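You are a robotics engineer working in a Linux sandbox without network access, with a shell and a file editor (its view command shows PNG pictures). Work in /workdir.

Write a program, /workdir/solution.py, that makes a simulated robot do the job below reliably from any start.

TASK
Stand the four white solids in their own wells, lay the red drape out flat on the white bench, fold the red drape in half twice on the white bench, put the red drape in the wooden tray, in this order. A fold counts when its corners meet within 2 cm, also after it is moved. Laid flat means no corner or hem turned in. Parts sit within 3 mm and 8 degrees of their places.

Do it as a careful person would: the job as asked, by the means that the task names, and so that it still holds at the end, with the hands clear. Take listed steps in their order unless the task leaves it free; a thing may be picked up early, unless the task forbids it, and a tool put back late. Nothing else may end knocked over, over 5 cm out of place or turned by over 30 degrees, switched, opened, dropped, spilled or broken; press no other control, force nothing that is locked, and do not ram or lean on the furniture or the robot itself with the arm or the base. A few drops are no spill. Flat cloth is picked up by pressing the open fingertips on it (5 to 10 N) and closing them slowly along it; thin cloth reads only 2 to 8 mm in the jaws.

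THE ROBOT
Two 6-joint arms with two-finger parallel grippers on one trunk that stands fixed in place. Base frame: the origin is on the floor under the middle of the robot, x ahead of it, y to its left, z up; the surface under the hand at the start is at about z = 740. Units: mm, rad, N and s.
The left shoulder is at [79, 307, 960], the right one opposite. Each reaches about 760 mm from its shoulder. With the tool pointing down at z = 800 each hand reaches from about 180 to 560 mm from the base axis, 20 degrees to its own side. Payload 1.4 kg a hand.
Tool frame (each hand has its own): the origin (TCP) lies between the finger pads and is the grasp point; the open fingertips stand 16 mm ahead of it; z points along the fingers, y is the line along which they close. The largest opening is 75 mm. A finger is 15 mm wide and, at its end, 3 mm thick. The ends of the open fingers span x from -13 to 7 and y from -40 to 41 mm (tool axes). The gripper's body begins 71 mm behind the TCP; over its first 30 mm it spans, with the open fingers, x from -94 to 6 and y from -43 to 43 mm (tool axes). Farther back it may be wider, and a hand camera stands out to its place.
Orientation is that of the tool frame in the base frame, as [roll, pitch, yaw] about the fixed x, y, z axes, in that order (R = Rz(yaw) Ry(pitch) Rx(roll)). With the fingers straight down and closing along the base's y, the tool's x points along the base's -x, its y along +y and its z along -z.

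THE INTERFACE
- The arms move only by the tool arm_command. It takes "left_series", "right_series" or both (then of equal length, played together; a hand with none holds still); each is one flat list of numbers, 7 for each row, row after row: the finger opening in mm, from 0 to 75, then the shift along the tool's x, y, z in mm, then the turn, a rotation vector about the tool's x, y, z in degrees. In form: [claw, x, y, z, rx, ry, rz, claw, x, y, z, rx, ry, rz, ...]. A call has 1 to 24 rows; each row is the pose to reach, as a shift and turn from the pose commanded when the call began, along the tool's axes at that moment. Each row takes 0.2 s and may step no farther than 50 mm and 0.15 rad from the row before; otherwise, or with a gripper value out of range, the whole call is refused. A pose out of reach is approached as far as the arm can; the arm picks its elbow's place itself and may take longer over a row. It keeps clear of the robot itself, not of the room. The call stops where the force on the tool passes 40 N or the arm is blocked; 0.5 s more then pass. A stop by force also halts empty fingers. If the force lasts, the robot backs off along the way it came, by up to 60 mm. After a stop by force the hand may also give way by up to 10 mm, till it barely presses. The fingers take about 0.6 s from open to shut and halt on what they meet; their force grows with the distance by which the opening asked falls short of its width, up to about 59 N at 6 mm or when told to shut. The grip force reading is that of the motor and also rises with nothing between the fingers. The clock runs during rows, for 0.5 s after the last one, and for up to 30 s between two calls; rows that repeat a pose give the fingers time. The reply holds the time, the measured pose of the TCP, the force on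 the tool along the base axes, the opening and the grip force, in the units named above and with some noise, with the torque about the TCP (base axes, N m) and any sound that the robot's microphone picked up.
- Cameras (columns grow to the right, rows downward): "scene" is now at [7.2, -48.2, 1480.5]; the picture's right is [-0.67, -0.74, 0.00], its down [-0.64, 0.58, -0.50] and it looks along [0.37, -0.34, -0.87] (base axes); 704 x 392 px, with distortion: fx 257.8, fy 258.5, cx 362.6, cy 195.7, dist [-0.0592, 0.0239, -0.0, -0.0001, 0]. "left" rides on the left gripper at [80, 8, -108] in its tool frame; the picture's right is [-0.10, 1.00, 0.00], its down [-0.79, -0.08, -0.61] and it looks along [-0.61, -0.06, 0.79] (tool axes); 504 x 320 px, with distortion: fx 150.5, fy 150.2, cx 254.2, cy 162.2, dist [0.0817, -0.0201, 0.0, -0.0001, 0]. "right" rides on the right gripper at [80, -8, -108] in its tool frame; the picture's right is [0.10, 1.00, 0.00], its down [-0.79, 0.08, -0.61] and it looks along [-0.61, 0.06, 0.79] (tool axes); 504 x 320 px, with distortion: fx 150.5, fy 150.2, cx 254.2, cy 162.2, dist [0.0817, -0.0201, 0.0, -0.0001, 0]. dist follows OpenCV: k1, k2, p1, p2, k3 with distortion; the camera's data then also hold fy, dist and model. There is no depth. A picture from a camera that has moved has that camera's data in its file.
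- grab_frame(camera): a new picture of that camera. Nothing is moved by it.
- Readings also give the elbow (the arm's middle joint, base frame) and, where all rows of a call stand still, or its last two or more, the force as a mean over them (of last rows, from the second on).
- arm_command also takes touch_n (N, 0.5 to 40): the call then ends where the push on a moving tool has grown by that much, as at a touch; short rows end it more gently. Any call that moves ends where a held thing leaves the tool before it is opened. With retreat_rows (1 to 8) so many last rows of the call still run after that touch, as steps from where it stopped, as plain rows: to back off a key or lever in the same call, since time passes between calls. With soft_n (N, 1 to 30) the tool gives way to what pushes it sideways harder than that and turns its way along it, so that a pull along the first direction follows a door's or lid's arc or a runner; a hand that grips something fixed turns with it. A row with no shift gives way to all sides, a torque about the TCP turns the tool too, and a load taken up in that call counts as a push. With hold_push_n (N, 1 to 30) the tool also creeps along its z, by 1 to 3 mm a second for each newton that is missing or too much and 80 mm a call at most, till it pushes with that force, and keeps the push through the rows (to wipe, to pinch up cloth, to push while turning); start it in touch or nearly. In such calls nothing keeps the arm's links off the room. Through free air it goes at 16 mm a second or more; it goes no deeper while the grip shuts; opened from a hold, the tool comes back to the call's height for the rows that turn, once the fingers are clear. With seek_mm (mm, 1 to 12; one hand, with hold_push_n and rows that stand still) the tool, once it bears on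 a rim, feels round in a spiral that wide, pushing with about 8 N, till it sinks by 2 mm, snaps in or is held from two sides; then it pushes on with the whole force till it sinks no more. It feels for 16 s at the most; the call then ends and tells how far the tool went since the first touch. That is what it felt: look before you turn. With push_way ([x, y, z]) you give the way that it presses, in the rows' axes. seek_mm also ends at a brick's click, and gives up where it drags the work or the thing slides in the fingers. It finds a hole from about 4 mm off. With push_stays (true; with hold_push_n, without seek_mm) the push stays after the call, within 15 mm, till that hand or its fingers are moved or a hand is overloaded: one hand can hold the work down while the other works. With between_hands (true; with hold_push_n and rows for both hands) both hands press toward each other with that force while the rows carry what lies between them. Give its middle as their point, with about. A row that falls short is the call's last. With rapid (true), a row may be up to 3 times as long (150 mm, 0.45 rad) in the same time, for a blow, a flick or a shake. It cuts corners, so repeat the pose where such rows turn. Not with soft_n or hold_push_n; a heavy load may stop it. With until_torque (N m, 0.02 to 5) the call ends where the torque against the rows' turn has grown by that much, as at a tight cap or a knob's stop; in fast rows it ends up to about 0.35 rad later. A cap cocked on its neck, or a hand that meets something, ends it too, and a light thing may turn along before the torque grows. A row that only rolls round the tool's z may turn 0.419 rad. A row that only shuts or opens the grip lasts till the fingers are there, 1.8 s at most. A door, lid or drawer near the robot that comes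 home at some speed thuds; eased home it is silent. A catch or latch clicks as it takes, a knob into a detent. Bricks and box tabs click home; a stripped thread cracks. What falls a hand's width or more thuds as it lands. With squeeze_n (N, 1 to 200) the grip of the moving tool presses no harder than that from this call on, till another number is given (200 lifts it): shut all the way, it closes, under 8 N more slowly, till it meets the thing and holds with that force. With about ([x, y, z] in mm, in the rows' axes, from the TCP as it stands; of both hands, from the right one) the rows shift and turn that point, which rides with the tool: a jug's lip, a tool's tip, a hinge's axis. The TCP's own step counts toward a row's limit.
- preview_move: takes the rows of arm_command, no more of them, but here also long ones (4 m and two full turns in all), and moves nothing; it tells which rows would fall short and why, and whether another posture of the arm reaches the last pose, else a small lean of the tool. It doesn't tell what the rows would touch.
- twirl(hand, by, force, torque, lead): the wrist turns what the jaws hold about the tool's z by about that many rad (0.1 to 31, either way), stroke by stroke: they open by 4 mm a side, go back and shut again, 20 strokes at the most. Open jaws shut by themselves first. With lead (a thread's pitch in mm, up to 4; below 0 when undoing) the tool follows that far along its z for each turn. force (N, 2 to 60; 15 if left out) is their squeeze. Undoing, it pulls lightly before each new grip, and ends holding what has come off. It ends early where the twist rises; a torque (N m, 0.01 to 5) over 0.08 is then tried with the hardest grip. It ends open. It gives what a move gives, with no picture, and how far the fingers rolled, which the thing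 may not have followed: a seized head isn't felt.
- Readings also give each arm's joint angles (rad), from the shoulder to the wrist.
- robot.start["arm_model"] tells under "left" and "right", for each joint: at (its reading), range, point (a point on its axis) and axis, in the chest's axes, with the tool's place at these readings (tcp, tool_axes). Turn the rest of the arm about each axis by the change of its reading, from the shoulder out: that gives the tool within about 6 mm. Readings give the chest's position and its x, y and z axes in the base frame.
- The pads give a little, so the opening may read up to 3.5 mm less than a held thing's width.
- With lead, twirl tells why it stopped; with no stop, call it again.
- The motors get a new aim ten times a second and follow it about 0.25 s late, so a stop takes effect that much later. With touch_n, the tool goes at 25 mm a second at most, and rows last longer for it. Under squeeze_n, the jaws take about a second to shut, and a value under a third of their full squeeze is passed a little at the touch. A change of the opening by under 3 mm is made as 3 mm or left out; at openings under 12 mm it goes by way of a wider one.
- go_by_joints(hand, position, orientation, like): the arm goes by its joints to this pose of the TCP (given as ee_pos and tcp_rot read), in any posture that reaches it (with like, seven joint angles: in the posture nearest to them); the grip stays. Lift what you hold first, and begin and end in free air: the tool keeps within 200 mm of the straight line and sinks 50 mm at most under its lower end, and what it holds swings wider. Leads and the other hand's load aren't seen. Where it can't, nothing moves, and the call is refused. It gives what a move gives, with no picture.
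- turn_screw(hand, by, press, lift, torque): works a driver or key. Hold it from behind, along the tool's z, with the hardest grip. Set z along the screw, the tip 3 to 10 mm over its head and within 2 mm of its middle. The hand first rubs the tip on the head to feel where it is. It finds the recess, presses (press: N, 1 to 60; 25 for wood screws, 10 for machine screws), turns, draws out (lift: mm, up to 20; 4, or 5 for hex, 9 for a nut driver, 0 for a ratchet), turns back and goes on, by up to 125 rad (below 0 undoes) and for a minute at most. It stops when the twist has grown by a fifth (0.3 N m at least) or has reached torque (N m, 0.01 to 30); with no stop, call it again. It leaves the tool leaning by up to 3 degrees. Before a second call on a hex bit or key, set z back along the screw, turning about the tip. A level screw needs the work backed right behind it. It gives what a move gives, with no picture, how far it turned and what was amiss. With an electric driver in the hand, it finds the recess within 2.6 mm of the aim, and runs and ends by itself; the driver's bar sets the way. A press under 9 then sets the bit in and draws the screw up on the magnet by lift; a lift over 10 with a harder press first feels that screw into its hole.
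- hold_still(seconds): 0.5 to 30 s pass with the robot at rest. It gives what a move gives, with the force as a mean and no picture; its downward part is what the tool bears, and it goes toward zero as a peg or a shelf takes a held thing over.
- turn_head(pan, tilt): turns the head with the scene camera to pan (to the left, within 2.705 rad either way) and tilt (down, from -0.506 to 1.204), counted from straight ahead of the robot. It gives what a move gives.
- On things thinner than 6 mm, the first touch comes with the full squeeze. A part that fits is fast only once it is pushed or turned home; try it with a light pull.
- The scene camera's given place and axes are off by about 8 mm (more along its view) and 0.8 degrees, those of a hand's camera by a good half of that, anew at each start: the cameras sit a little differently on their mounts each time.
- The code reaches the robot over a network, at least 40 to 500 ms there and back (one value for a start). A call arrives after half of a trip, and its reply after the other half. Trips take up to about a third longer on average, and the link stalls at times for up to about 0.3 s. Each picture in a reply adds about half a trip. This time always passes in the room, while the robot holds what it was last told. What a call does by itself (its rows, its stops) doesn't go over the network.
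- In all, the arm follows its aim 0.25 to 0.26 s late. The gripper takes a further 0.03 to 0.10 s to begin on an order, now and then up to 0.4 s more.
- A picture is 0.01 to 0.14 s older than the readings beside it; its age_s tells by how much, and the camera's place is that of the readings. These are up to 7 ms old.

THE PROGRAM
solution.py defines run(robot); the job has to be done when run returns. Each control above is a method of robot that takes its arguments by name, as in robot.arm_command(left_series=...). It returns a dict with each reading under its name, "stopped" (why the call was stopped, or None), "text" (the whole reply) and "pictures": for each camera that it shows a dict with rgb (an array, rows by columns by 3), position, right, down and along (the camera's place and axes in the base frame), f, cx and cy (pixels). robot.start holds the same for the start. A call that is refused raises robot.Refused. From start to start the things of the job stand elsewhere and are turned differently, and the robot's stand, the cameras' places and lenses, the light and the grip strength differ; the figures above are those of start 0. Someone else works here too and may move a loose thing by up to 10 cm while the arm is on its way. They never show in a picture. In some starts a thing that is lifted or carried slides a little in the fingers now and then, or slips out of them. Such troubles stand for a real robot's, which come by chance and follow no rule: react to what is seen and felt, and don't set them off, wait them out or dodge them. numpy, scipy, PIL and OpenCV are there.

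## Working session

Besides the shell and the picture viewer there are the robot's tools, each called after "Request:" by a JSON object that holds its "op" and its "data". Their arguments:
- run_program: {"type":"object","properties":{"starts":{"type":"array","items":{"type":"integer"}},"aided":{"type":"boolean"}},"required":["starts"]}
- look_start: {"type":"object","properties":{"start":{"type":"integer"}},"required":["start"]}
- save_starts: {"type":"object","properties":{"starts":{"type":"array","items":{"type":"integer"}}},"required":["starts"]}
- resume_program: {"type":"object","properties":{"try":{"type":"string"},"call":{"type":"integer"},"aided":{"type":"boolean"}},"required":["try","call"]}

Start 0 reads:
t: 0.0
left_ee_pos: [292.7, 408.5, 964.1]
left_tcp_rot: [-3.14, -0.016, -3.133]
left_contact_force: [0.0, 0.0, -0.1]
left_wrist_torque: [0.02, 0.02, -0.01]
left_width: 75.1
left_gripper_force: 0.1
left_joint angles: [-0.374, 0.112, 0.0, 1.773, 1.272, 1.574, -0.365]
left_elbow: [105.9, 318.0, 1221.9]
right_ee_pos: [367.0, -269.1, 963.6]
right_tcp_rot: [-3.131, 0.006, -3.136]
right_contact_force: [-0.4, 0.2, 1.0]
right_wrist_torque: [0.0, -0.02, 0.0]
right_width: 75.1
right_gripper_force: 0.1
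right_joint angles: [0.094, 0.304, 0.0, 1.538, 1.295, 1.581, 0.089]
right_elbow: [159.1, -291.1, 1212.1]
chest position: [0.1, -0.1, 960.2]
chest axes: [[1.0, 0.0, 0.0], [0.0, 1.0, 0.0], [0.0, 0.0, 1.0]]
head pan, tilt: [-0.737, 1.049]
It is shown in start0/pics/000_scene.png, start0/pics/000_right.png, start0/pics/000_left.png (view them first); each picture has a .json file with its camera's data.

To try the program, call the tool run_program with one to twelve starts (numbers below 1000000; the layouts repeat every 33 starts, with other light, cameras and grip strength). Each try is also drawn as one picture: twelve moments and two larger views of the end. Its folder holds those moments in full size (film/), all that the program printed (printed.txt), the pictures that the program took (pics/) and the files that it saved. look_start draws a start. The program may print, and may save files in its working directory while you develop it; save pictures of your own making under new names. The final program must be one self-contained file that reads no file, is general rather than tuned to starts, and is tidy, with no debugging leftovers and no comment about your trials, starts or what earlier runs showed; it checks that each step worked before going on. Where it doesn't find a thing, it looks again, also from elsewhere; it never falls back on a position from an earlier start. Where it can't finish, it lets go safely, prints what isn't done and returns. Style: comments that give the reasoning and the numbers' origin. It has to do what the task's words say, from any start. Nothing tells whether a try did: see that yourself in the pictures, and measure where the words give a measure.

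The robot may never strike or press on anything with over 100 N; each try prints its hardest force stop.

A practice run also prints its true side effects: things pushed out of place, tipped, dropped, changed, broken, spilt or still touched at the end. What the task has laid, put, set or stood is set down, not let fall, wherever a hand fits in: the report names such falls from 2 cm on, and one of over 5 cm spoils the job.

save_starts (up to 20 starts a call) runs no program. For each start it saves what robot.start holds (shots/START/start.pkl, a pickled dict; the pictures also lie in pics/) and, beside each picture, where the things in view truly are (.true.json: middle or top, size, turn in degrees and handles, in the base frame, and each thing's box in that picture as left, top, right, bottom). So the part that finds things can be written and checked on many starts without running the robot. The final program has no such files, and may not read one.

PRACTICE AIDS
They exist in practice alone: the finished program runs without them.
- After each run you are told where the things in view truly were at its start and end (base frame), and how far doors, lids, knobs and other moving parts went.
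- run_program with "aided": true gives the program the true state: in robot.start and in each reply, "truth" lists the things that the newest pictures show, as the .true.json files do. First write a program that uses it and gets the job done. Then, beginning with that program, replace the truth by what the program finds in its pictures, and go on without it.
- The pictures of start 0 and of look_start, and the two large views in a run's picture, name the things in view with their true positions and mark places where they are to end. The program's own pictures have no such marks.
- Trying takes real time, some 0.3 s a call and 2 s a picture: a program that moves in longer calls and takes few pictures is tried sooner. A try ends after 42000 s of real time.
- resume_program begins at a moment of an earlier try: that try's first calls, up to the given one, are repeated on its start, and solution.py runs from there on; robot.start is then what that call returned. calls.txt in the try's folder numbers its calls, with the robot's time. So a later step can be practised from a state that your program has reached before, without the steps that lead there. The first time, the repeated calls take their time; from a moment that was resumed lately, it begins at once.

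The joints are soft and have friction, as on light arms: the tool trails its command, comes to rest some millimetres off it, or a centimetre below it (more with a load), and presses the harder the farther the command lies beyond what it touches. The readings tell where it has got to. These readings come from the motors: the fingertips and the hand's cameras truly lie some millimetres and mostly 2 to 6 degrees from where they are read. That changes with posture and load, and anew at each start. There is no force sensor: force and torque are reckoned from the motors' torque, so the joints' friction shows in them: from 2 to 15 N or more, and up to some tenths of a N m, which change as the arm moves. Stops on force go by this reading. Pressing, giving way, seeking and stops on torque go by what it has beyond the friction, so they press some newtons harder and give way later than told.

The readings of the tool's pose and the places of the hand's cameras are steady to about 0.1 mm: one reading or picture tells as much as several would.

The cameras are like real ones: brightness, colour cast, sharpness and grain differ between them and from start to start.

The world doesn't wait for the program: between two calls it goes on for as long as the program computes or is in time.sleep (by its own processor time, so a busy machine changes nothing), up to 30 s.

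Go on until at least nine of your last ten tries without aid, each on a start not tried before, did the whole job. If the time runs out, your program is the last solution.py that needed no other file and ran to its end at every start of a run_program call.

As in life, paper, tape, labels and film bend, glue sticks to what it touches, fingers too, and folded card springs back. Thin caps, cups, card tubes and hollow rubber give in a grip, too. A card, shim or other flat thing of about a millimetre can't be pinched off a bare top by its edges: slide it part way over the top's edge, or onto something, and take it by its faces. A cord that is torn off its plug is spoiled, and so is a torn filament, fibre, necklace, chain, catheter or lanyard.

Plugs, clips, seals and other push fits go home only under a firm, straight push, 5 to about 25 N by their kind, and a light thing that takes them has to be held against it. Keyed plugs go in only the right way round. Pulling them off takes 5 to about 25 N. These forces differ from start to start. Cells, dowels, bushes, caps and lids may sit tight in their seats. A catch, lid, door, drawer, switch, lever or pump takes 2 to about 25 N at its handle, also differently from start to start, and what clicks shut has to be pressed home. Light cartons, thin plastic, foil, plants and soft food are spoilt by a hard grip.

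```bash
cd /workdir && ls -laR . | head -50 && cat start0/pics/*.json && nproc && free -g && python3 -V
```

```text
.:
total 16
drwxr-xr-x  4 agent agent 4096 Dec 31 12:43 .
drwxr-xr-x 22 root  root  4096 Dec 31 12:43 ..
drwxr-xr-x  2 agent agent 4096 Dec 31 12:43 pics
drwxr-xr-x  3 agent agent 4096 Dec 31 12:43 start0

./pics:
total 8
drwxr-xr-x 2 agent agent 4096 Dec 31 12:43 .
drwxr-xr-x 4 agent agent 4096 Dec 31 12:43 ..

./start0:
total 12
drwxr-xr-x 3 agent agent 4096 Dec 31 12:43 .
drwxr-xr-x 4 agent agent 4096 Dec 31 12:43 ..
drwxr-xr-x 2 agent agent 4096 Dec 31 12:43 pics

./start0/pics:
total 812
drwxr-xr-x 2 agent agent   4096 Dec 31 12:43 .
drwxr-xr-x 3 agent agent   4096 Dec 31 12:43 ..
-rw-r--r-- 1 agent agent    274 Jan  1  1970 000_left.json
-rw-r--r-- 1 agent agent 198141 Jan  1  1970 000_left.png
-rw-r--r-- 1 agent agent    273 Jan  1  1970 000_right.json
-rw-r--r-- 1 agent agent 208239 Jan  1  1970 000_right.png
-rw-r--r-- 1 agent agent    270 Jan  1  1970 000_scene.json
-rw-r--r-- 1 agent agent 401094 Jan  1  1970 000_scene.png
{"position": [213.5, 415.9, 1072.8], "right": [0.0899, 0.9959, -0.0033], "down": [0.7966, -0.0699, 0.6004], "along": [0.5977, -0.0566, -0.7996], "f": 150.5, "cx": 254.2, "cy": 162.2, "fy": 150.2, "dist": [0.0817, -0.0201, 0.0, -0.0001, 0], "model": "radial", "age_s": 0.101}{"position": [286.9, -276.4, 1071.8], "right": [-0.1025, 0.9946, -0.0104], "down": [0.7824, 0.0871, 0.6167], "along": [0.6143, 0.055, -0.7871], "f": 150.5, "cx": 254.2, "cy": 162.2, "fy": 150.2, "dist": [0.0817, -0.0201, 0.0, -0.0001, 0], "model": "radial", "age_s": 0.119}{"position": [7.2, -48.2, 1480.5], "right": [-0.6713, -0.7412, 0.0], "down": [-0.6422, 0.5817, -0.4992], "along": [0.37, -0.3351, -0.8665], "f": 257.8, "cx": 362.6, "cy": 195.7, "fy": 258.5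, "dist": [-0.0592, 0.0239, -0.0, -0.0001, 0], "model": "radial", "age_s": 0.101}2
               total        used        free      shared  buff/cache   available
Mem:               3           0           3           0           0           3
Swap:              0           0           0
Python 3.13.15
```

View /workdir/start0/pics/000_scene.png

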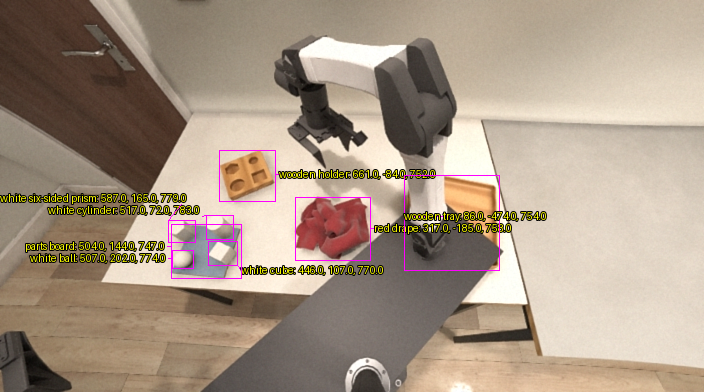

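View /workdir/start0/pics/000_right.png

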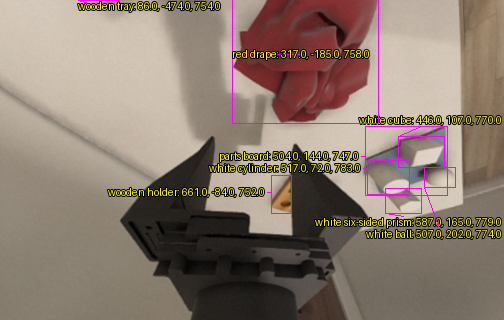

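View /workdir/start0/pics/000_left.png

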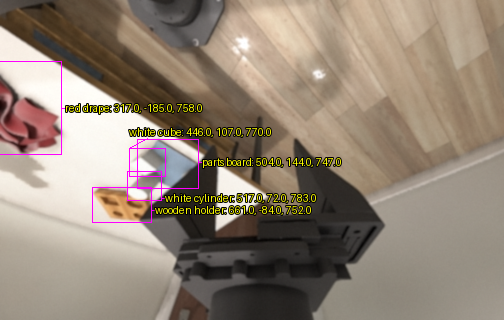

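Request:
{"op": "save_starts", "data": {"starts": [0,1,2,3,4,5,6,7,8,9,10,11,12,13,14,15,16,17,18,19]}}

```text
shots/0: start.pkl, pics/000_scene.true.json, pics/000_right.true.json, pics/000_left.true.json
shots/1: start.pkl, pics/000_scene.true.json, pics/000_right.true.json, pics/000_left.true.json
shots/2: start.pkl, pics/000_scene.true.json, pics/000_right.true.json, pics/000_left.true.json
shots/3: start.pkl, pics/000_scene.true.json, pics/000_right.true.json, pics/000_left.true.json
shots/4: start.pkl, pics/000_scene.true.json, pics/000_right.true.json, pics/000_left.true.json
shots/5: start.pkl, pics/000_scene.true.json, pics/000_right.true.json, pics/000_left.true.json
shots/6: start.pkl, pics/000_scene.true.json, pics/000_right.true.json, pics/000_left.true.json
shots/7: start.pkl, pics/000_scene.true.json, pics/000_right.true.json, pics/000_left.true.json
shots/8: start.pkl, pics/000_scene.true.json, pics/000_right.true.json, pics/000_left.true.json
shots/9: start.pkl, pics/000_scene.true.json, pics/000_right.true.json, pics/000_left.true.json
shots/10: start.pkl, pics/000_scene.true.json, pics/000_right.true.json, pics/000_left.true.json
shots/11: start.pkl, pics/000_scene.true.json, pics/000_right.true.json, pics/000_left.true.json
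shots/12: start.pkl, pics/000_scene.true.json, pics/000_right.true.json, pics/000_left.true.json
shots/13: start.pkl, pics/000_scene.true.json, pics/000_right.true.json, pics/000_left.true.json
shots/14: start.pkl, pics/000_scene.true.json, pics/000_right.true.json, pics/000_left.true.json
shots/15: start.pkl, pics/000_scene.true.json, pics/000_right.true.json, pics/000_left.true.json
shots/16: start.pkl, pics/000_scene.true.json, pics/000_right.true.json, pics/000_left.true.json
shots/17: start.pkl, pics/000_scene.true.json, pics/000_right.true.json, pics/000_left.true.json
shots/18: start.pkl, pics/000_scene.true.json, pics/000_right.true.json, pics/000_left.true.json
shots/19: start.pkl, pics/000_scene.true.json, pics/000_right.true.json, pics/000_left.true.json
```

Request:
{"op": "look_start", "data": {"start": 1}}

```text
t: 0.0
left_ee_pos: [156.2, 535.6, 998.8]
left_tcp_rot: [-3.14, -0.009, -3.133]
left_contact_force: [-0.1, -0.2, -0.6]
left_wrist_torque: [0.0, 0.01, 0.02]
left_width: 75.0
left_gripper_force: 0.1
left_joint angles: [-1.03, 0.014, 0.0, 1.738, 1.393, 1.578, -1.021]
left_elbow: [72.0, 320.0, 1224.0]
right_ee_pos: [266.4, 43.4, 964.7]
right_tcp_rot: [3.136, 0.002, -3.124]
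right_contact_force: [-0.1, 0.0, -0.5]
right_wrist_torque: [0.01, 0.0, 0.01]
right_width: 75.0
right_gripper_force: 0.1
right_joint angles: [0.941, 0.623, 0.0, 1.066, 1.449, 1.569, 0.923]
right_elbow: [163.2, -159.1, 1174.0]
chest position: [0.1, 0.1, 960.1]
chest axes: [[1.0, 0.0004, 0.0], [-0.0004, 1.0, 0.0], [0.0, 0.0, 1.0]]
head pan, tilt: [0.157, 1.127]
pictures: runs/002_start1/pics/000_scene.png, runs/002_start1/pics/000_right.png, runs/002_start1/pics/000_left.png
```

Request:
{"op": "save_starts", "data": {"starts": [20,21,22,23,24,25,26,27,28,29,30,31,32]}}

```text
shots/20: start.pkl, pics/000_scene.true.json, pics/000_right.true.json, pics/000_left.true.json
shots/21: start.pkl, pics/000_scene.true.json, pics/000_right.true.json, pics/000_left.true.json
shots/22: start.pkl, pics/000_scene.true.json, pics/000_right.true.json, pics/000_left.true.json
shots/23: start.pkl, pics/000_scene.true.json, pics/000_right.true.json, pics/000_left.true.json
shots/24: start.pkl, pics/000_scene.true.json, pics/000_right.true.json, pics/000_left.true.json
shots/25: start.pkl, pics/000_scene.true.json, pics/000_right.true.json, pics/000_left.true.json
shots/26: start.pkl, pics/000_scene.true.json, pics/000_right.true.json, pics/000_left.true.json
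shots/27: start.pkl, pics/000_scene.true.json, pics/000_right.true.json, pics/000_left.true.json
shots/28: start.pkl, pics/000_scene.true.json, pics/000_right.true.json, pics/000_left.true.json
shots/29: start.pkl, pics/000_scene.true.json, pics/000_right.true.json, pics/000_left.true.json
shots/30: start.pkl, pics/000_scene.true.json, pics/000_right.true.json, pics/000_left.true.json
shots/31: start.pkl, pics/000_scene.true.json, pics/000_right.true.json, pics/000_left.true.json
shots/32: start.pkl, pics/000_scene.true.json, pics/000_right.true.json, pics/000_left.true.json
```

```bash
cd /workdir && ls shots/0 shots/0/pics && cat shots/0/pics/000_scene.true.json && python3 -c "
import pickle
d=pickle.load(open('shots/0/start.pkl','rb'))
for k,v in d.items():
    if k=='pictures':
        for c,p in v.items(): print(c,{a:(b if a!='rgb' else b.shape) for a,b in p.items()})
    else: print(k,v)
"; pip list 2>/dev/null
```

```text
shots/0:
pics
start.pkl

shots/0/pics:
000_left.json
000_left.png
000_left.true.json
000_right.json
000_right.png
000_right.true.json
000_scene.json
000_scene.png
000_scene.true.json
{"time_s": 0.0, "things": [{"name": "wooden holder", "centre": [661.0, -84.0, 752.0], "size": [150.0, 150.0, 24.0], "yaw": -14.0, "tilt": 0, "foot_top_z": [740.0, 764.0], "box": [219, 150, 275, 201]}, {"name": "white cube", "centre": [446.0, 107.0, 770.0], "size": [44.0, 44.0, 44.0], "yaw": -65.0, "tilt": 0, "foot_top_z": [748.0, 792.0], "box": [208, 241, 237, 265]}, {"name": "white cylinder", "centre": [517.0, 72.0, 783.0], "size": [48.0, 48.0, 70.0], "yaw": -159.0, "tilt": 0, "foot_top_z": [748.0, 818.0], "box": [206, 215, 233, 239]}, {"name": "white six-sided prism", "centre": [587.0, 165.0, 779.0], "size": [51.0, 44.0, 62.0], "yaw": -21.0, "tilt": 0, "foot_top_z":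 [748.0, 810.0], "box": [168, 220, 195, 242]}, {"name": "white ball", "centre": [507.0, 202.0, 774.0], "size": [48.0, 48.0, 48.0], "yaw": -136.0, "tilt": 0, "foot_top_z": [750.0, 798.0], "box": [172, 250, 193, 268]}, {"name": "red drape", "centre": [317.0, -185.0, 758.0], "corners": [[332.0, -60.0, 741.0], [200.0, -230.0, 741.0], [332.0, -317.0, 741.0], [420.0, -201.0, 752.0]], "top_z": 809.0, "own_corners": [[366.0, -192.0, 741.0], [332.0, -60.0, 741.0], [288.0, -206.0, 748.0], [332.0, -317.0, 741.0]], "lies_open": 0.23, "box": [295, 197, 370, 260]}, {"name": "white bench", "top": [450.0, -252.0, 740.0], "size": [1180.0, 680.0], "yaw": 45.0}, {"name": "parts board", "centre": [504.0, 144.0, 747.0], "size": [160.0, 150.0, 14.0], "yaw": -136.0, "tilt": 0, "foot_top_z": [740.0, 754.0], "box": [171, 224, 241, 278]}, {"name": "wooden tray", "centre": [86.0, -474.0, 754.0], "size": [280.0, 280.0, 28.0], "yaw": -145.0, "tilt": 0, "foot_top_z": [740.0, 768.0], "box": [404, 175, 499, 270]}]}stopped None
text t: 0.0
left_ee_pos: [292.7, 408.5, 964.1]
left_tcp_rot: [-3.14, -0.016, -3.133]
left_contact_force: [0.0, 0.0, -0.1]
left_wrist_torque: [0.02, 0.02, -0.01]
left_width: 75.1
left_gripper_force: 0.1
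left_joint angles: [-0.374, 0.112, 0.0, 1.773, 1.272, 1.574, -0.365]
left_elbow: [105.9, 318.0, 1221.9]
right_ee_pos: [367.0, -269.1, 963.6]
right_tcp_rot: [-3.131, 0.006, -3.136]
right_contact_force: [-0.4, 0.2, 1.0]
right_wrist_torque: [0.0, -0.02, 0.0]
right_width: 75.1
right_gripper_force: 0.1
right_joint angles: [0.094, 0.304, 0.0, 1.538, 1.295, 1.581, 0.089]
right_elbow: [159.1, -291.1, 1212.1]
chest position: [0.1, -0.1, 960.2]
chest axes: [[1.0, 0.0, 0.0], [0.0, 1.0, 0.0], [0.0, 0.0, 1.0]]
head pan, tilt: [-0.737, 1.049]
t 0.0
left_ee_pos [292.7, 408.5, 964.1]
left_tcp_rot [-3.14, -0.016, -3.133]
left_contact_force [0.0, 0.0, -0.1]
left_wrist_torque [0.02, 0.02, -0.01]
left_width 75.1
left_gripper_force 0.1
left_joint angles [-0.374, 0.112, 0.0, 1.773, 1.272, 1.574, -0.365]
left_elbow [105.9, 318.0, 1221.9]
right_ee_pos [367.0, -269.1, 963.6]
right_tcp_rot [-3.131, 0.006, -3.136]
right_contact_force [-0.4, 0.2, 1.0]
right_wrist_torque [0.0, -0.02, 0.0]
right_width 75.1
right_gripper_force 0.1
right_joint angles [0.094, 0.304, 0.0, 1.538, 1.295, 1.581, 0.089]
right_elbow [159.1, -291.1, 1212.1]
chest position [0.1, -0.1, 960.2]
chest axes [[1.0, 0.0, 0.0], [0.0, 1.0, 0.0], [0.0, 0.0, 1.0]]
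head pan, tilt [-0.737, 1.049]
scene {'position': array([   7.2,  -48.2, 1480.5]), 'right': array([-0.6713, -0.7412,  0.    ]), 'down': array([-0.6422,  0.5817, -0.4992]), 'along': array([ 0.37  , -0.3351, -0.8665]), 'f': 257.8, 'cx': 362.6, 'cy': 195.7, 'fy': 258.5, 'dist': array([-0.0592,  0.0239, -0.    , -0.0001,  0.    ]), 'model': 'radial', 'age_s': 0.101, 'rgb': (392, 704, 3)}
right {'position': array([ 286.9, -276.4, 1071.8]), 'right': array([-0.1025,  0.9946, -0.0104]), 'down': array([0.7824, 0.0871, 0.6167]), 'along': array([ 0.6143,  0.055 , -0.7871]), 'f': 150.5, 'cx': 254.2, 'cy': 162.2, 'fy': 150.2, 'dist': array([ 0.0817, -0.0201,  0.    , -0.0001,  0.    ]), 'model': 'radial', 'age_s': 0.119, 'rgb': (320, 504, 3)}
left {'position': array([ 213.5,  415.9, 1072.8]), 'right': array([ 0.0899,  0.9959, -0.0033]), 'down': array([ 0.7966, -0.0699,  0.6004]), 'along': array([ 0.5977, -0.0566, -0.7996]), 'f': 150.5, 'cx': 254.2, 'cy': 162.2, 'fy': 150.2, 'dist': array([ 0.0817, -0.0201,  0.    , -0.0001,  0.    ]), 'model': 'radial', 'age_s': 0.101, 'rgb': (320, 504, 3)}
arm_model {'left': {'at': [-0.37263, 0.11205, 0.0, 1.77291, 1.27217, 1.57446, -0.36442], 'range': [[-2.58309, 3.01942], [-1.53589, 2.05949], [0.0, 0.0], [0.03491, 3.05433], [-1.53589, 1.53589], [0.03491, 3.10669], [-2.05949, 2.05949]], 'point': [[60.0, 300.0, -40.9], [78.6, 307.3, 0.0], [78.6, 307.3, 0.0], [106.1, 318.0, 262.3], [340.4, 409.6, 243.7], [376.1, 423.6, 169.1], [338.8, 409.1, 134.4]], 'axis': [[0.0, 0.0, -1.0], [-0.3641, 0.9314, 0.0], [0.0, 0.0, 0.0], [-0.3641, 0.9314, 0.0], [-0.3641, 0.9314, 0.0], [0.9312, 0.3641, -0.0156], [0.0159, 0.0023, 0.9999]], 'slides': [False, False, False, False, False, False, False], 'tcp': [292.7, 408.5, 4.1], 'tool_axes': [[-0.9998, -0.0082, 0.0159], [-0.0082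, 1.0, -0.0021], [-0.0159, -0.0023, -0.9999]]}, 'right': {'at': [0.09372, 0.30439, 0.0, 1.53694, 1.29503, 1.58162, 0.08831], 'range': [[-2.58309, 3.01942], [-1.53589, 2.05949], [0.0, 0.0], [0.03491, 3.05433], [-1.53589, 1.53589], [0.03491, 3.10669], [-2.05949, 2.05949]], 'point': [[60.0, -300.0, -40.9], [79.9, -298.1, 0.0], [79.9, -298.1, 0.0], [158.7, -290.7, 251.9], [409.7, -267.1, 244.2], [449.4, -263.4, 170.4], [410.3, -267.4, 134.9]], 'axis': [[0.0, 0.0, 1.0], [-0.0937, 0.9956, 0.0], [0.0, 0.0, 0.0], [-0.0937, 0.9956, 0.0], [-0.0937, 0.9956, 0.0], [-0.9956, -0.0937, -0.0051], [0.0061, -0.0103, -0.9999]], 'slides': [False, False, False, False, False, False, False], 'tcp': [367.1, -269.0, 3.6], 'tool_axes': [[-1.0, -0.0055, -0.0061], [-0.0054, 0.9999, -0.0103], [0.0061, -0.0103, -0.9999]]}}
```

```bash
cd /workdir && python3 -c "
import numpy, scipy, cv2, PIL
print(numpy.__version__, scipy.__version__, cv2.__version__, PIL.__version__)
"; python3 -c "import matplotlib" ; python3 -c "import mujoco"; which gcc g++ cc clang; cat > /tmp/summ.py <<'E'
import json,glob,pickle
for s in range(33):
    th={}
    for c in ('scene','right','left'):
        for t in json.load(open(f'shots/{s}/pics/000_{c}.true.json'))['things']:
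            th[t['name']]=t
    d=pickle.load(open(f'shots/{s}/start.pkl','rb'))
    print('==',s,d['left_ee_pos'],d['right_ee_pos'],d['head pan, tilt'],d['chest position'])
    for n,t in th.items():
        t=dict(t); t.pop('box',None); t.pop('name')
        if 'drape' in n: print('  ',n,t['centre'],t['top_z'],t['own_corners'],t['lies_open'])
        else: print('  ',n,t.get('centre',t.get('top')),t['size'],t['yaw'])
E
python3 /tmp/summ.py | sed 's/\.0\b//g' | head -130
```

```text
2.3.5 1.16.1 4.12.0 12.3.0
== 0 [292.7, 408.5, 964.1] [367, -269.1, 963.6] [-0.737, 1.049] [0.1, -0.1, 960.2]
   wooden holder [661, -84, 752] [150, 150, 24] -14
   white cube [446, 107, 770] [44, 44, 44] -65
   white cylinder [517, 72, 783] [48, 48, 70] -159
   white six-sided prism [587, 165, 779] [51, 44, 62] -21
   white ball [507, 202, 774] [48, 48, 48] -136
   red drape [317, -185, 758] 809 [[366, -192, 741], [332, -60, 741], [288, -206, 748], [332, -317, 741]] 0.23
   white bench [450, -252, 740] [1180, 680] 45
   parts board [504, 144, 747] [160, 150, 14] -136
   wooden tray [86, -474, 754] [280, 280, 28] -145
== 1 [156.2, 535.6, 998.8] [266.4, 43.4, 964.7] [0.157, 1.127] [0.1, 0.1, 960.1]
   wooden holder [511, 524, 752] [150, 150, 24] 50
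   white cube [234, 455, 770] [44, 44, 44] -93
   white cylinder [388, 456, 764] [48, 48, 70] -86
   white six-sided prism [321, 588, 776] [51, 44, 62] -102
   white ball [238, 539, 774] [48, 48, 48] -93
   red drape [443, 166, 758] 811 [[483, 195, 740], [377, 268, 745], [440, 133, 741], [558, 116, 741]] 0.23Traceback (most recent call last):
  File "<string>", line 1, in <module>
    import matplotlib
ModuleNotFoundError: No module named 'matplotlib'
which: no gcc in (/usr/local/sbin:/usr/local/bin:/usr/sbin:/usr/bin:/sbin:/bin)
which: no g++ in (/usr/local/sbin:/usr/local/bin:/usr/sbin:/usr/bin:/sbin:/bin)
which: no cc in (/usr/local/sbin:/usr/local/bin:/usr/sbin:/usr/bin:/sbin:/bin)
which: no clang in (/usr/local/sbin:/usr/local/bin:/usr/sbin:/usr/bin:/sbin:/bin)
Traceback (most recent call last):
  File "/tmp/summ.py", line 11, in <module>
    if 'drape' in n: print('  ',n,t['centre'],t['top_z'],t['own_corners'],t['lies_open'])
                                  ~^^^^^^^^^^
KeyError: 'centre'
```

```bash
cd /workdir && mkdir -p v && python3 -c "
import cv2,numpy as np
for k in range(3):
    ims=[]
    for s in range(k*12,k*12+12):
        if s<33:
            im=cv2.imread(f'shots/{s}/pics/000_scene.png'); cv2.putText(im,str(s),(10,30),0,1,(0,255,0),2)
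        else: im=np.zeros_like(im)
        ims.append(im)
    cv2.imwrite(f'v/starts{k}.jpg',np.vstack([np.hstack(ims[i*3:i*3+3]) for i in range(4)]))
"
```

```text
(no output)
```

View /workdir/v/starts0.jpg

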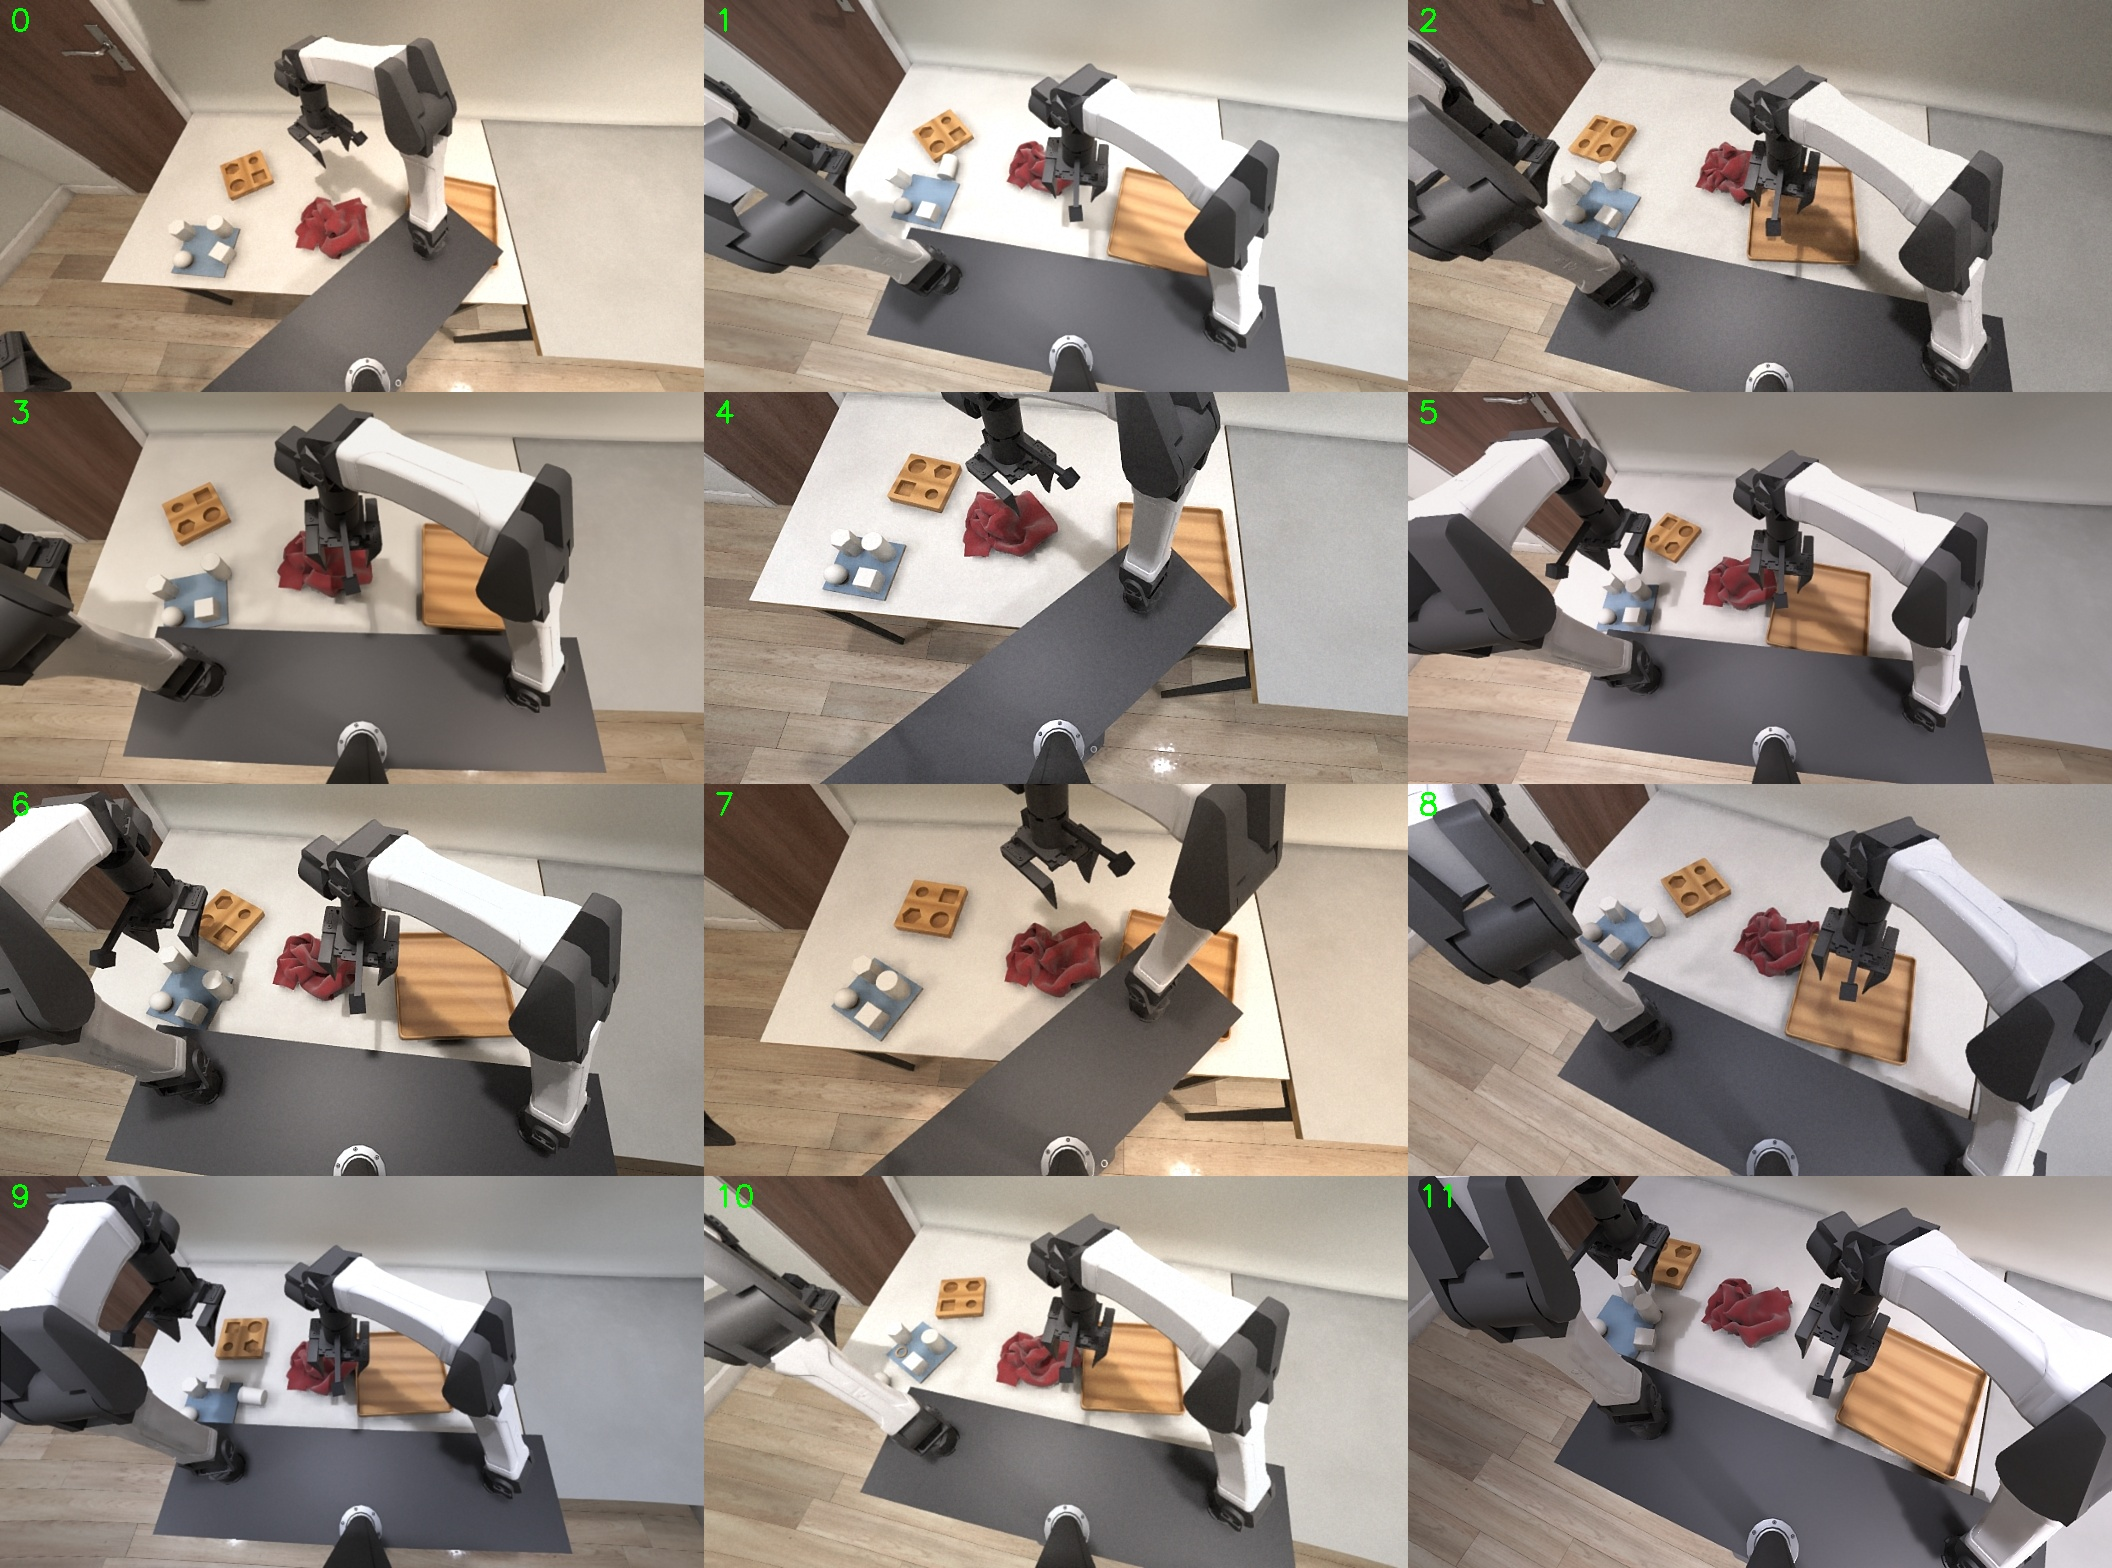

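```bash
cd /workdir && cat > /tmp/summ.py <<'E'
import json,glob,pickle
for s in range(33):
    th={}
    for c in ('scene','right','left'):
        for t in json.load(open(f'shots/{s}/pics/000_{c}.true.json'))['things']:
            th[t['name']]=t
    d=pickle.load(open(f'shots/{s}/start.pkl','rb'))
    out=[f'=={s}']
    for n,t in th.items():
        t=dict(t); t.pop('box',None); t.pop('name')
        sh=n.split()[-1]
        if n=='red drape': out.append(f"drape{t['centre'][:2]}o{t['lies_open']}")
        elif sh in('holder','cube','cylinder','prism','ball','bench','board','tray') and 'size' in t: out.append(f"{sh}{t.get('centre',t.get('top'))}y{t['yaw']}"+(f"TILT{t['tilt']}" if t.get('tilt') else ''))
        else: out.append(f"OTHER {n} {t}")
    print(' '.join(out).replace(', ',','))
E
python3 /tmp/summ.py | sed 's/\.0\b//g'
```

```text
==0 holder[661,-84,752]y-14 cube[446,107,770]y-65 cylinder[517,72,783]y-159 prism[587,165,779]y-21 ball[507,202,774]y-136 drape[317,-185]o0.23 bench[450,-252,740]y45 board[504,144,747]y-136 tray[86,-474,754]y-145
==1 holder[511,524,752]y50 cube[234,455,770]y-93 cylinder[388,456,764]y-86.0TILT90 prism[321,588,776]y-102.0TILT14 ball[238,539,774]y-93 drape[443,166]o0.23 tray[326,-211,745]y-95 board[276,494,747]y-93 tray[326,-211,754]y-95
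==2 holder[477,643,752]y172 cube[232,491,770]y-103 cylinder[347,537,780]y-168.0TILT15 prism[307,627,776]y104.0TILT15 ball[220,584,774]y-98 drape[452,211]o0.22 bench[496,240,740]y90 tray[363,-4,745]y-81 tray[363,-4,754]y-81 board[254,537,747]y-98
==3 holder[518,488,752]y123 cube[228,381,770]y-77 cylinder[336,376,783]y109 prism[278,503,779]y-68 ball[209,463,774]y-77 drape[380,122]o0.25 bench[496,140,740]y90 tray[343,-281,745]y-92 board[257,431,747]y-77 tray[343,-281,754]y-92
==4 holder[675,-124,752]y-144 cube[500,125,770]y-140 cylinder[552,65,783]y-140 prism[616,119,779]y-140 ball[564,180,774]y-140 drape[442,-210]o0.24 bench[485,-287,740]y45 tray[97,-487,754]y-133
==5 holder[525,409,752]y157 cube[226,429,770]y-84 cylinder[306,437,783]y-84 prism[318,531,779]y-72 ball[217,512,774]y-84 drape[380,161]o0.23 bench[496,140,740]y90 tray[319,-105,745]y-96 tray[319,-105,754]y-96 board[261,475,747]y-84
==6 holder[494,431,752]y-25 cube[221,424,770]y-101 cylinder[289,375,783]y150 prism[345,509,779]y170 ball[238,506,774]y-101 drape[393,151]o0.22 bench[496,140,740]y90 tray[375,-179,745]y-82 board[269,457,747]y-101 tray[375,-179,754]y-82
==7 holder[627,-114,752]y38 cube[450,145,770]y-162 cylinder[475,69,783]y-162 prism[555,95,779]y-162 ball[530,171,774]y-162 drape[311,-259]o0.24 bench[414,-287,740]y45 tray[82,-457,754]y-147 board[502,120,747]y-162
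==8 holder[496,481,752]y59 cube[223,565,770]y-101 cylinder[326,507,783]y50 prism[317,632,779]y-101 ball[239,647,774]y-101 drape[423,198]o0.2 tray[358,-39,745]y-81 tray[358,-39,754]y-81 board[270,598,747]y-101
==9 holder[477,417,752]y-177 cube[301,442,770]y-180 cylinder[270,332,764]y174.0TILT90 prism[282,503,779]y-89 ball[202,502,774]y-89 drape[388,149]o0.22 bench[496,140,740]y90 tray[376,-105,745]y-85 tray[376,-105,754]y-85 board[242,460,747]y-89
==10 holder[518,482,752]y-74 cube[252,510,770]y-114 cylinder[325,478,783]y-114 prism[331,599,779]y-84 ball[183,595,764]y-114 drape[355,187]o0.24 bench[496,190,740]y90 tray[387,-94,745]y-81 board[305,532,747]y-114 tray[387,-94,754]y-81
==11 holder[488,548,752]y-85 cube[242,462,768]y-160.0TILT14 cylinder[314,492,783]y-144 prism[353,572,776]y12.0TILT15 ball[222,594,774]y-88 drape[423,275]o0.21 bench[496,240,740]y90 tray[355,-187,745]y-96 board[263,554,747]y-88 tray[355,-187,754]y-96
==12 holder[694,-7,752]y-88 cube[471,70,770]y42 cylinder[548,86,783]y43 prism[617,148,776]y62.0TILT17 ball[525,169,774]y-136 drape[408,-255]o0.25 bench[485,-287,740]y45 tray[138,-466,754]y-143 board[523,111,747]y-136
==13 holder[520,469,752]y-16 cube[220,420,770]y-90 cylinder[300,421,783]y-90 prism[321,556,776]y-94.0TILT16 ball[219,504,774]y-90 drape[450,168]o0.24 tray[337,-213,745]y-81 board[259,462,747]y-90 tray[337,-213,754]y-81
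==14 holder[497,415,752]y-136 cube[238,416,770]y-89 cylinder[307,362,780]y14.0TILT15 prism[333,531,779]y101 ball[236,500,774]y-89 drape[458,135]o0.21 tray[330,-174,745]y-79 board[277,458,747]y-89 tray[330,-174,754]y-79
==15 holder[507,439,752]y53 cube[227,448,770]y-78 cylinder[305,464,783]y-78 prism[288,546,779]y-78 ball[210,530,774]y-78 drape[419,212]o0.22 tray[359,-166,745]y-107 tray[359,-166,754]y-107 board[258,497,747]y-78
==16 holder[631,-21,752]y172 cube[394,101,770]y-137 cylinder[422,34,783]y-104 prism[490,91,779]y-134 ball[455,159,774]y-137 drape[338,-218]o0.25 bench[414,-287,740]y45 board[452,101,747]y-137 tray[46,-465,754]y-122
==17 holder[519,490,752]y-80 cube[237,444,770]y-16 cylinder[310,382,780]y-139.0TILT15 prism[355,456,776]y164.0TILT13 ball[346,527,772]y-108 drape[449,74]o0.21 bench[496,140,740]y90 tray[364,-207,745]y-72 board[268,490,747]y-102 tray[364,-207,754]y-72
==18 holder[511,462,752]y-76 cube[238,426,770]y-97 cylinder[315,430,783]y41 prism[346,511,779]y51 ball[191,599,764]y53 drape[382,139]o0.22 bench[496,190,740]y90 tray[371,-126,745]y-88 tray[371,-126,754]y-88 board[282,463,747]y-97
==19 holder[459,532,752]y-99 cube[215,409,770]y-93 cylinder[295,404,783]y-93 prism[299,508,779]y129 ball[220,493,774]y-93 drape[421,164]o0.22 bench[496,140,740]y90 tray[342,-145,745]y-87 board[257,448,747]y-93 tray[342,-145,754]y-87
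==20 holder[631,-84,752]y132 cube[442,113,770]y-123 cylinder[521,65,783]y-149 prism[581,191,775]y76.0TILT13 ball[487,184,774]y-123 drape[388,-148]o0.23 bench[450,-252,740]y45 tray[120,-465,754]y-136 board[498,127,747]y-123
==21 holder[526,472,752]y-5 cube[250,425,770]y-76 cylinder[328,444,783]y-76 prism[300,514,779]y-121 ball[230,506,774]y-76 drape[376,95]o0.23 bench[496,140,740]y90 tray[385,-135,745]y-86 board[279,475,747]y-76 tray[385,-135,754]y-86
==22 holder[509,375,752]y46 cube[259,423,770]y-74 cylinder[346,413,783]y-16 prism[315,492,779]y1 ball[216,537,772]y27 drape[343,108]o0.2 bench[496,140,740]y90 tray[378,-130,745]y-105 board[286,475,747]y-74 tray[378,-130,754]y-105
==23 holder[517,447,752]y69 cube[240,467,770]y-31 cylinder[323,466,783]y-126 prism[340,559,779]y-58 ball[235,555,774]y-98 drape[447,237]o0.25 bench[496,190,740]y90 tray[411,-214,745]y-92 board[269,508,747]y-98 tray[411,-214,754]y-92
==24 holder[662,-125,752]y-28 cube[512,66,770]y73 cylinder[580,27,783]y-96 prism[602,104,779]y-24 ball[491,-37,764]y113 drape[409,-275]o0.23 bench[450,-323,740]y45 tray[93,-464,754]y-133 board[532,65,747]y-121
==25 holder[505,603,752]y-71 cube[228,540,770]y-98 cylinder[324,528,783]y-11 prism[328,617,779]y-44 ball[239,623,774]y-98 drape[363,263]o0.22 bench[496,240,740]y90 tray[343,-56,745]y-91 tray[343,-56,754]y-91 board[273,576,747]y-98
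==26 holder[496,465,752]y37 cube[216,437,770]y-90 cylinder[281,382,780]y-80.0TILT15 prism[324,530,779]y24 ball[243,544,772]y99 drape[384,79]o0.27 bench[496,140,740]y90 tray[307,-171,745]y-89 board[256,479,747]y-90 tray[307,-171,754]y-89
==27 holder[492,620,752]y-178 cube[268,480,770]y-72 cylinder[348,473,783]y-85 prism[323,639,777]y-28.0TILT18 ball[223,642,764]y-3 drape[432,277]o0.24 bench[496,240,740]y90 tray[358,-75,745]y-76 board[293,532,747]y-72 tray[358,-75,754]y-76
==28 holder[498,574,752]y113 cube[210,527,770]y-96 cylinder[292,491,783]y-55 prism[298,639,779]y33 ball[219,610,774]y-96 drape[466,222]o0.22 tray[325,-75,745]y-89 board[254,564,747]y-96 tray[325,-75,754]y-89
==29 holder[514,439,752]y97 cube[220,383,770]y-83 cylinder[300,415,783]y70 prism[287,520,779]y4 ball[209,504,774]y-93 drape[389,144]o0.23 bench[496,140,740]y90 tray[384,-134,745]y-79 board[247,460,747]y-93 tray[384,-134,754]y-79
==30 holder[551,-160,752]y-169 cube[384,70,770]y-134 cylinder[426,-7,783]y73 prism[500,75,779]y-134 ball[442,131,774]y-134 drape[341,-213]o0.21 bench[379,-322,740]y45 tray[26,-510,745]y-137 board[442,73,747]y-134 tray[26,-510,754]y-137
==31 holder[516,392,752]y34 cube[209,425,770]y-90 cylinder[288,409,783]y-105 prism[275,517,779]y13 ball[208,509,774]y-90 drape[417,179]o0.26 bench[496,140,740]y90 tray[397,-151,745]y-85 board[249,467,747]y-90 tray[397,-151,754]y-85
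==32 holder[523,378,752]y64 cube[263,403,770]y-81 cylinder[402,421,764]y93.0TILT90 prism[287,518,779]y-104 ball[199,544,772]y17 drape[367,82]o0.23 bench[496,140,740]y90 tray[327,-269,745]y-89 board[273,470,747]y-90 tray[327,-269,754]y-89
```

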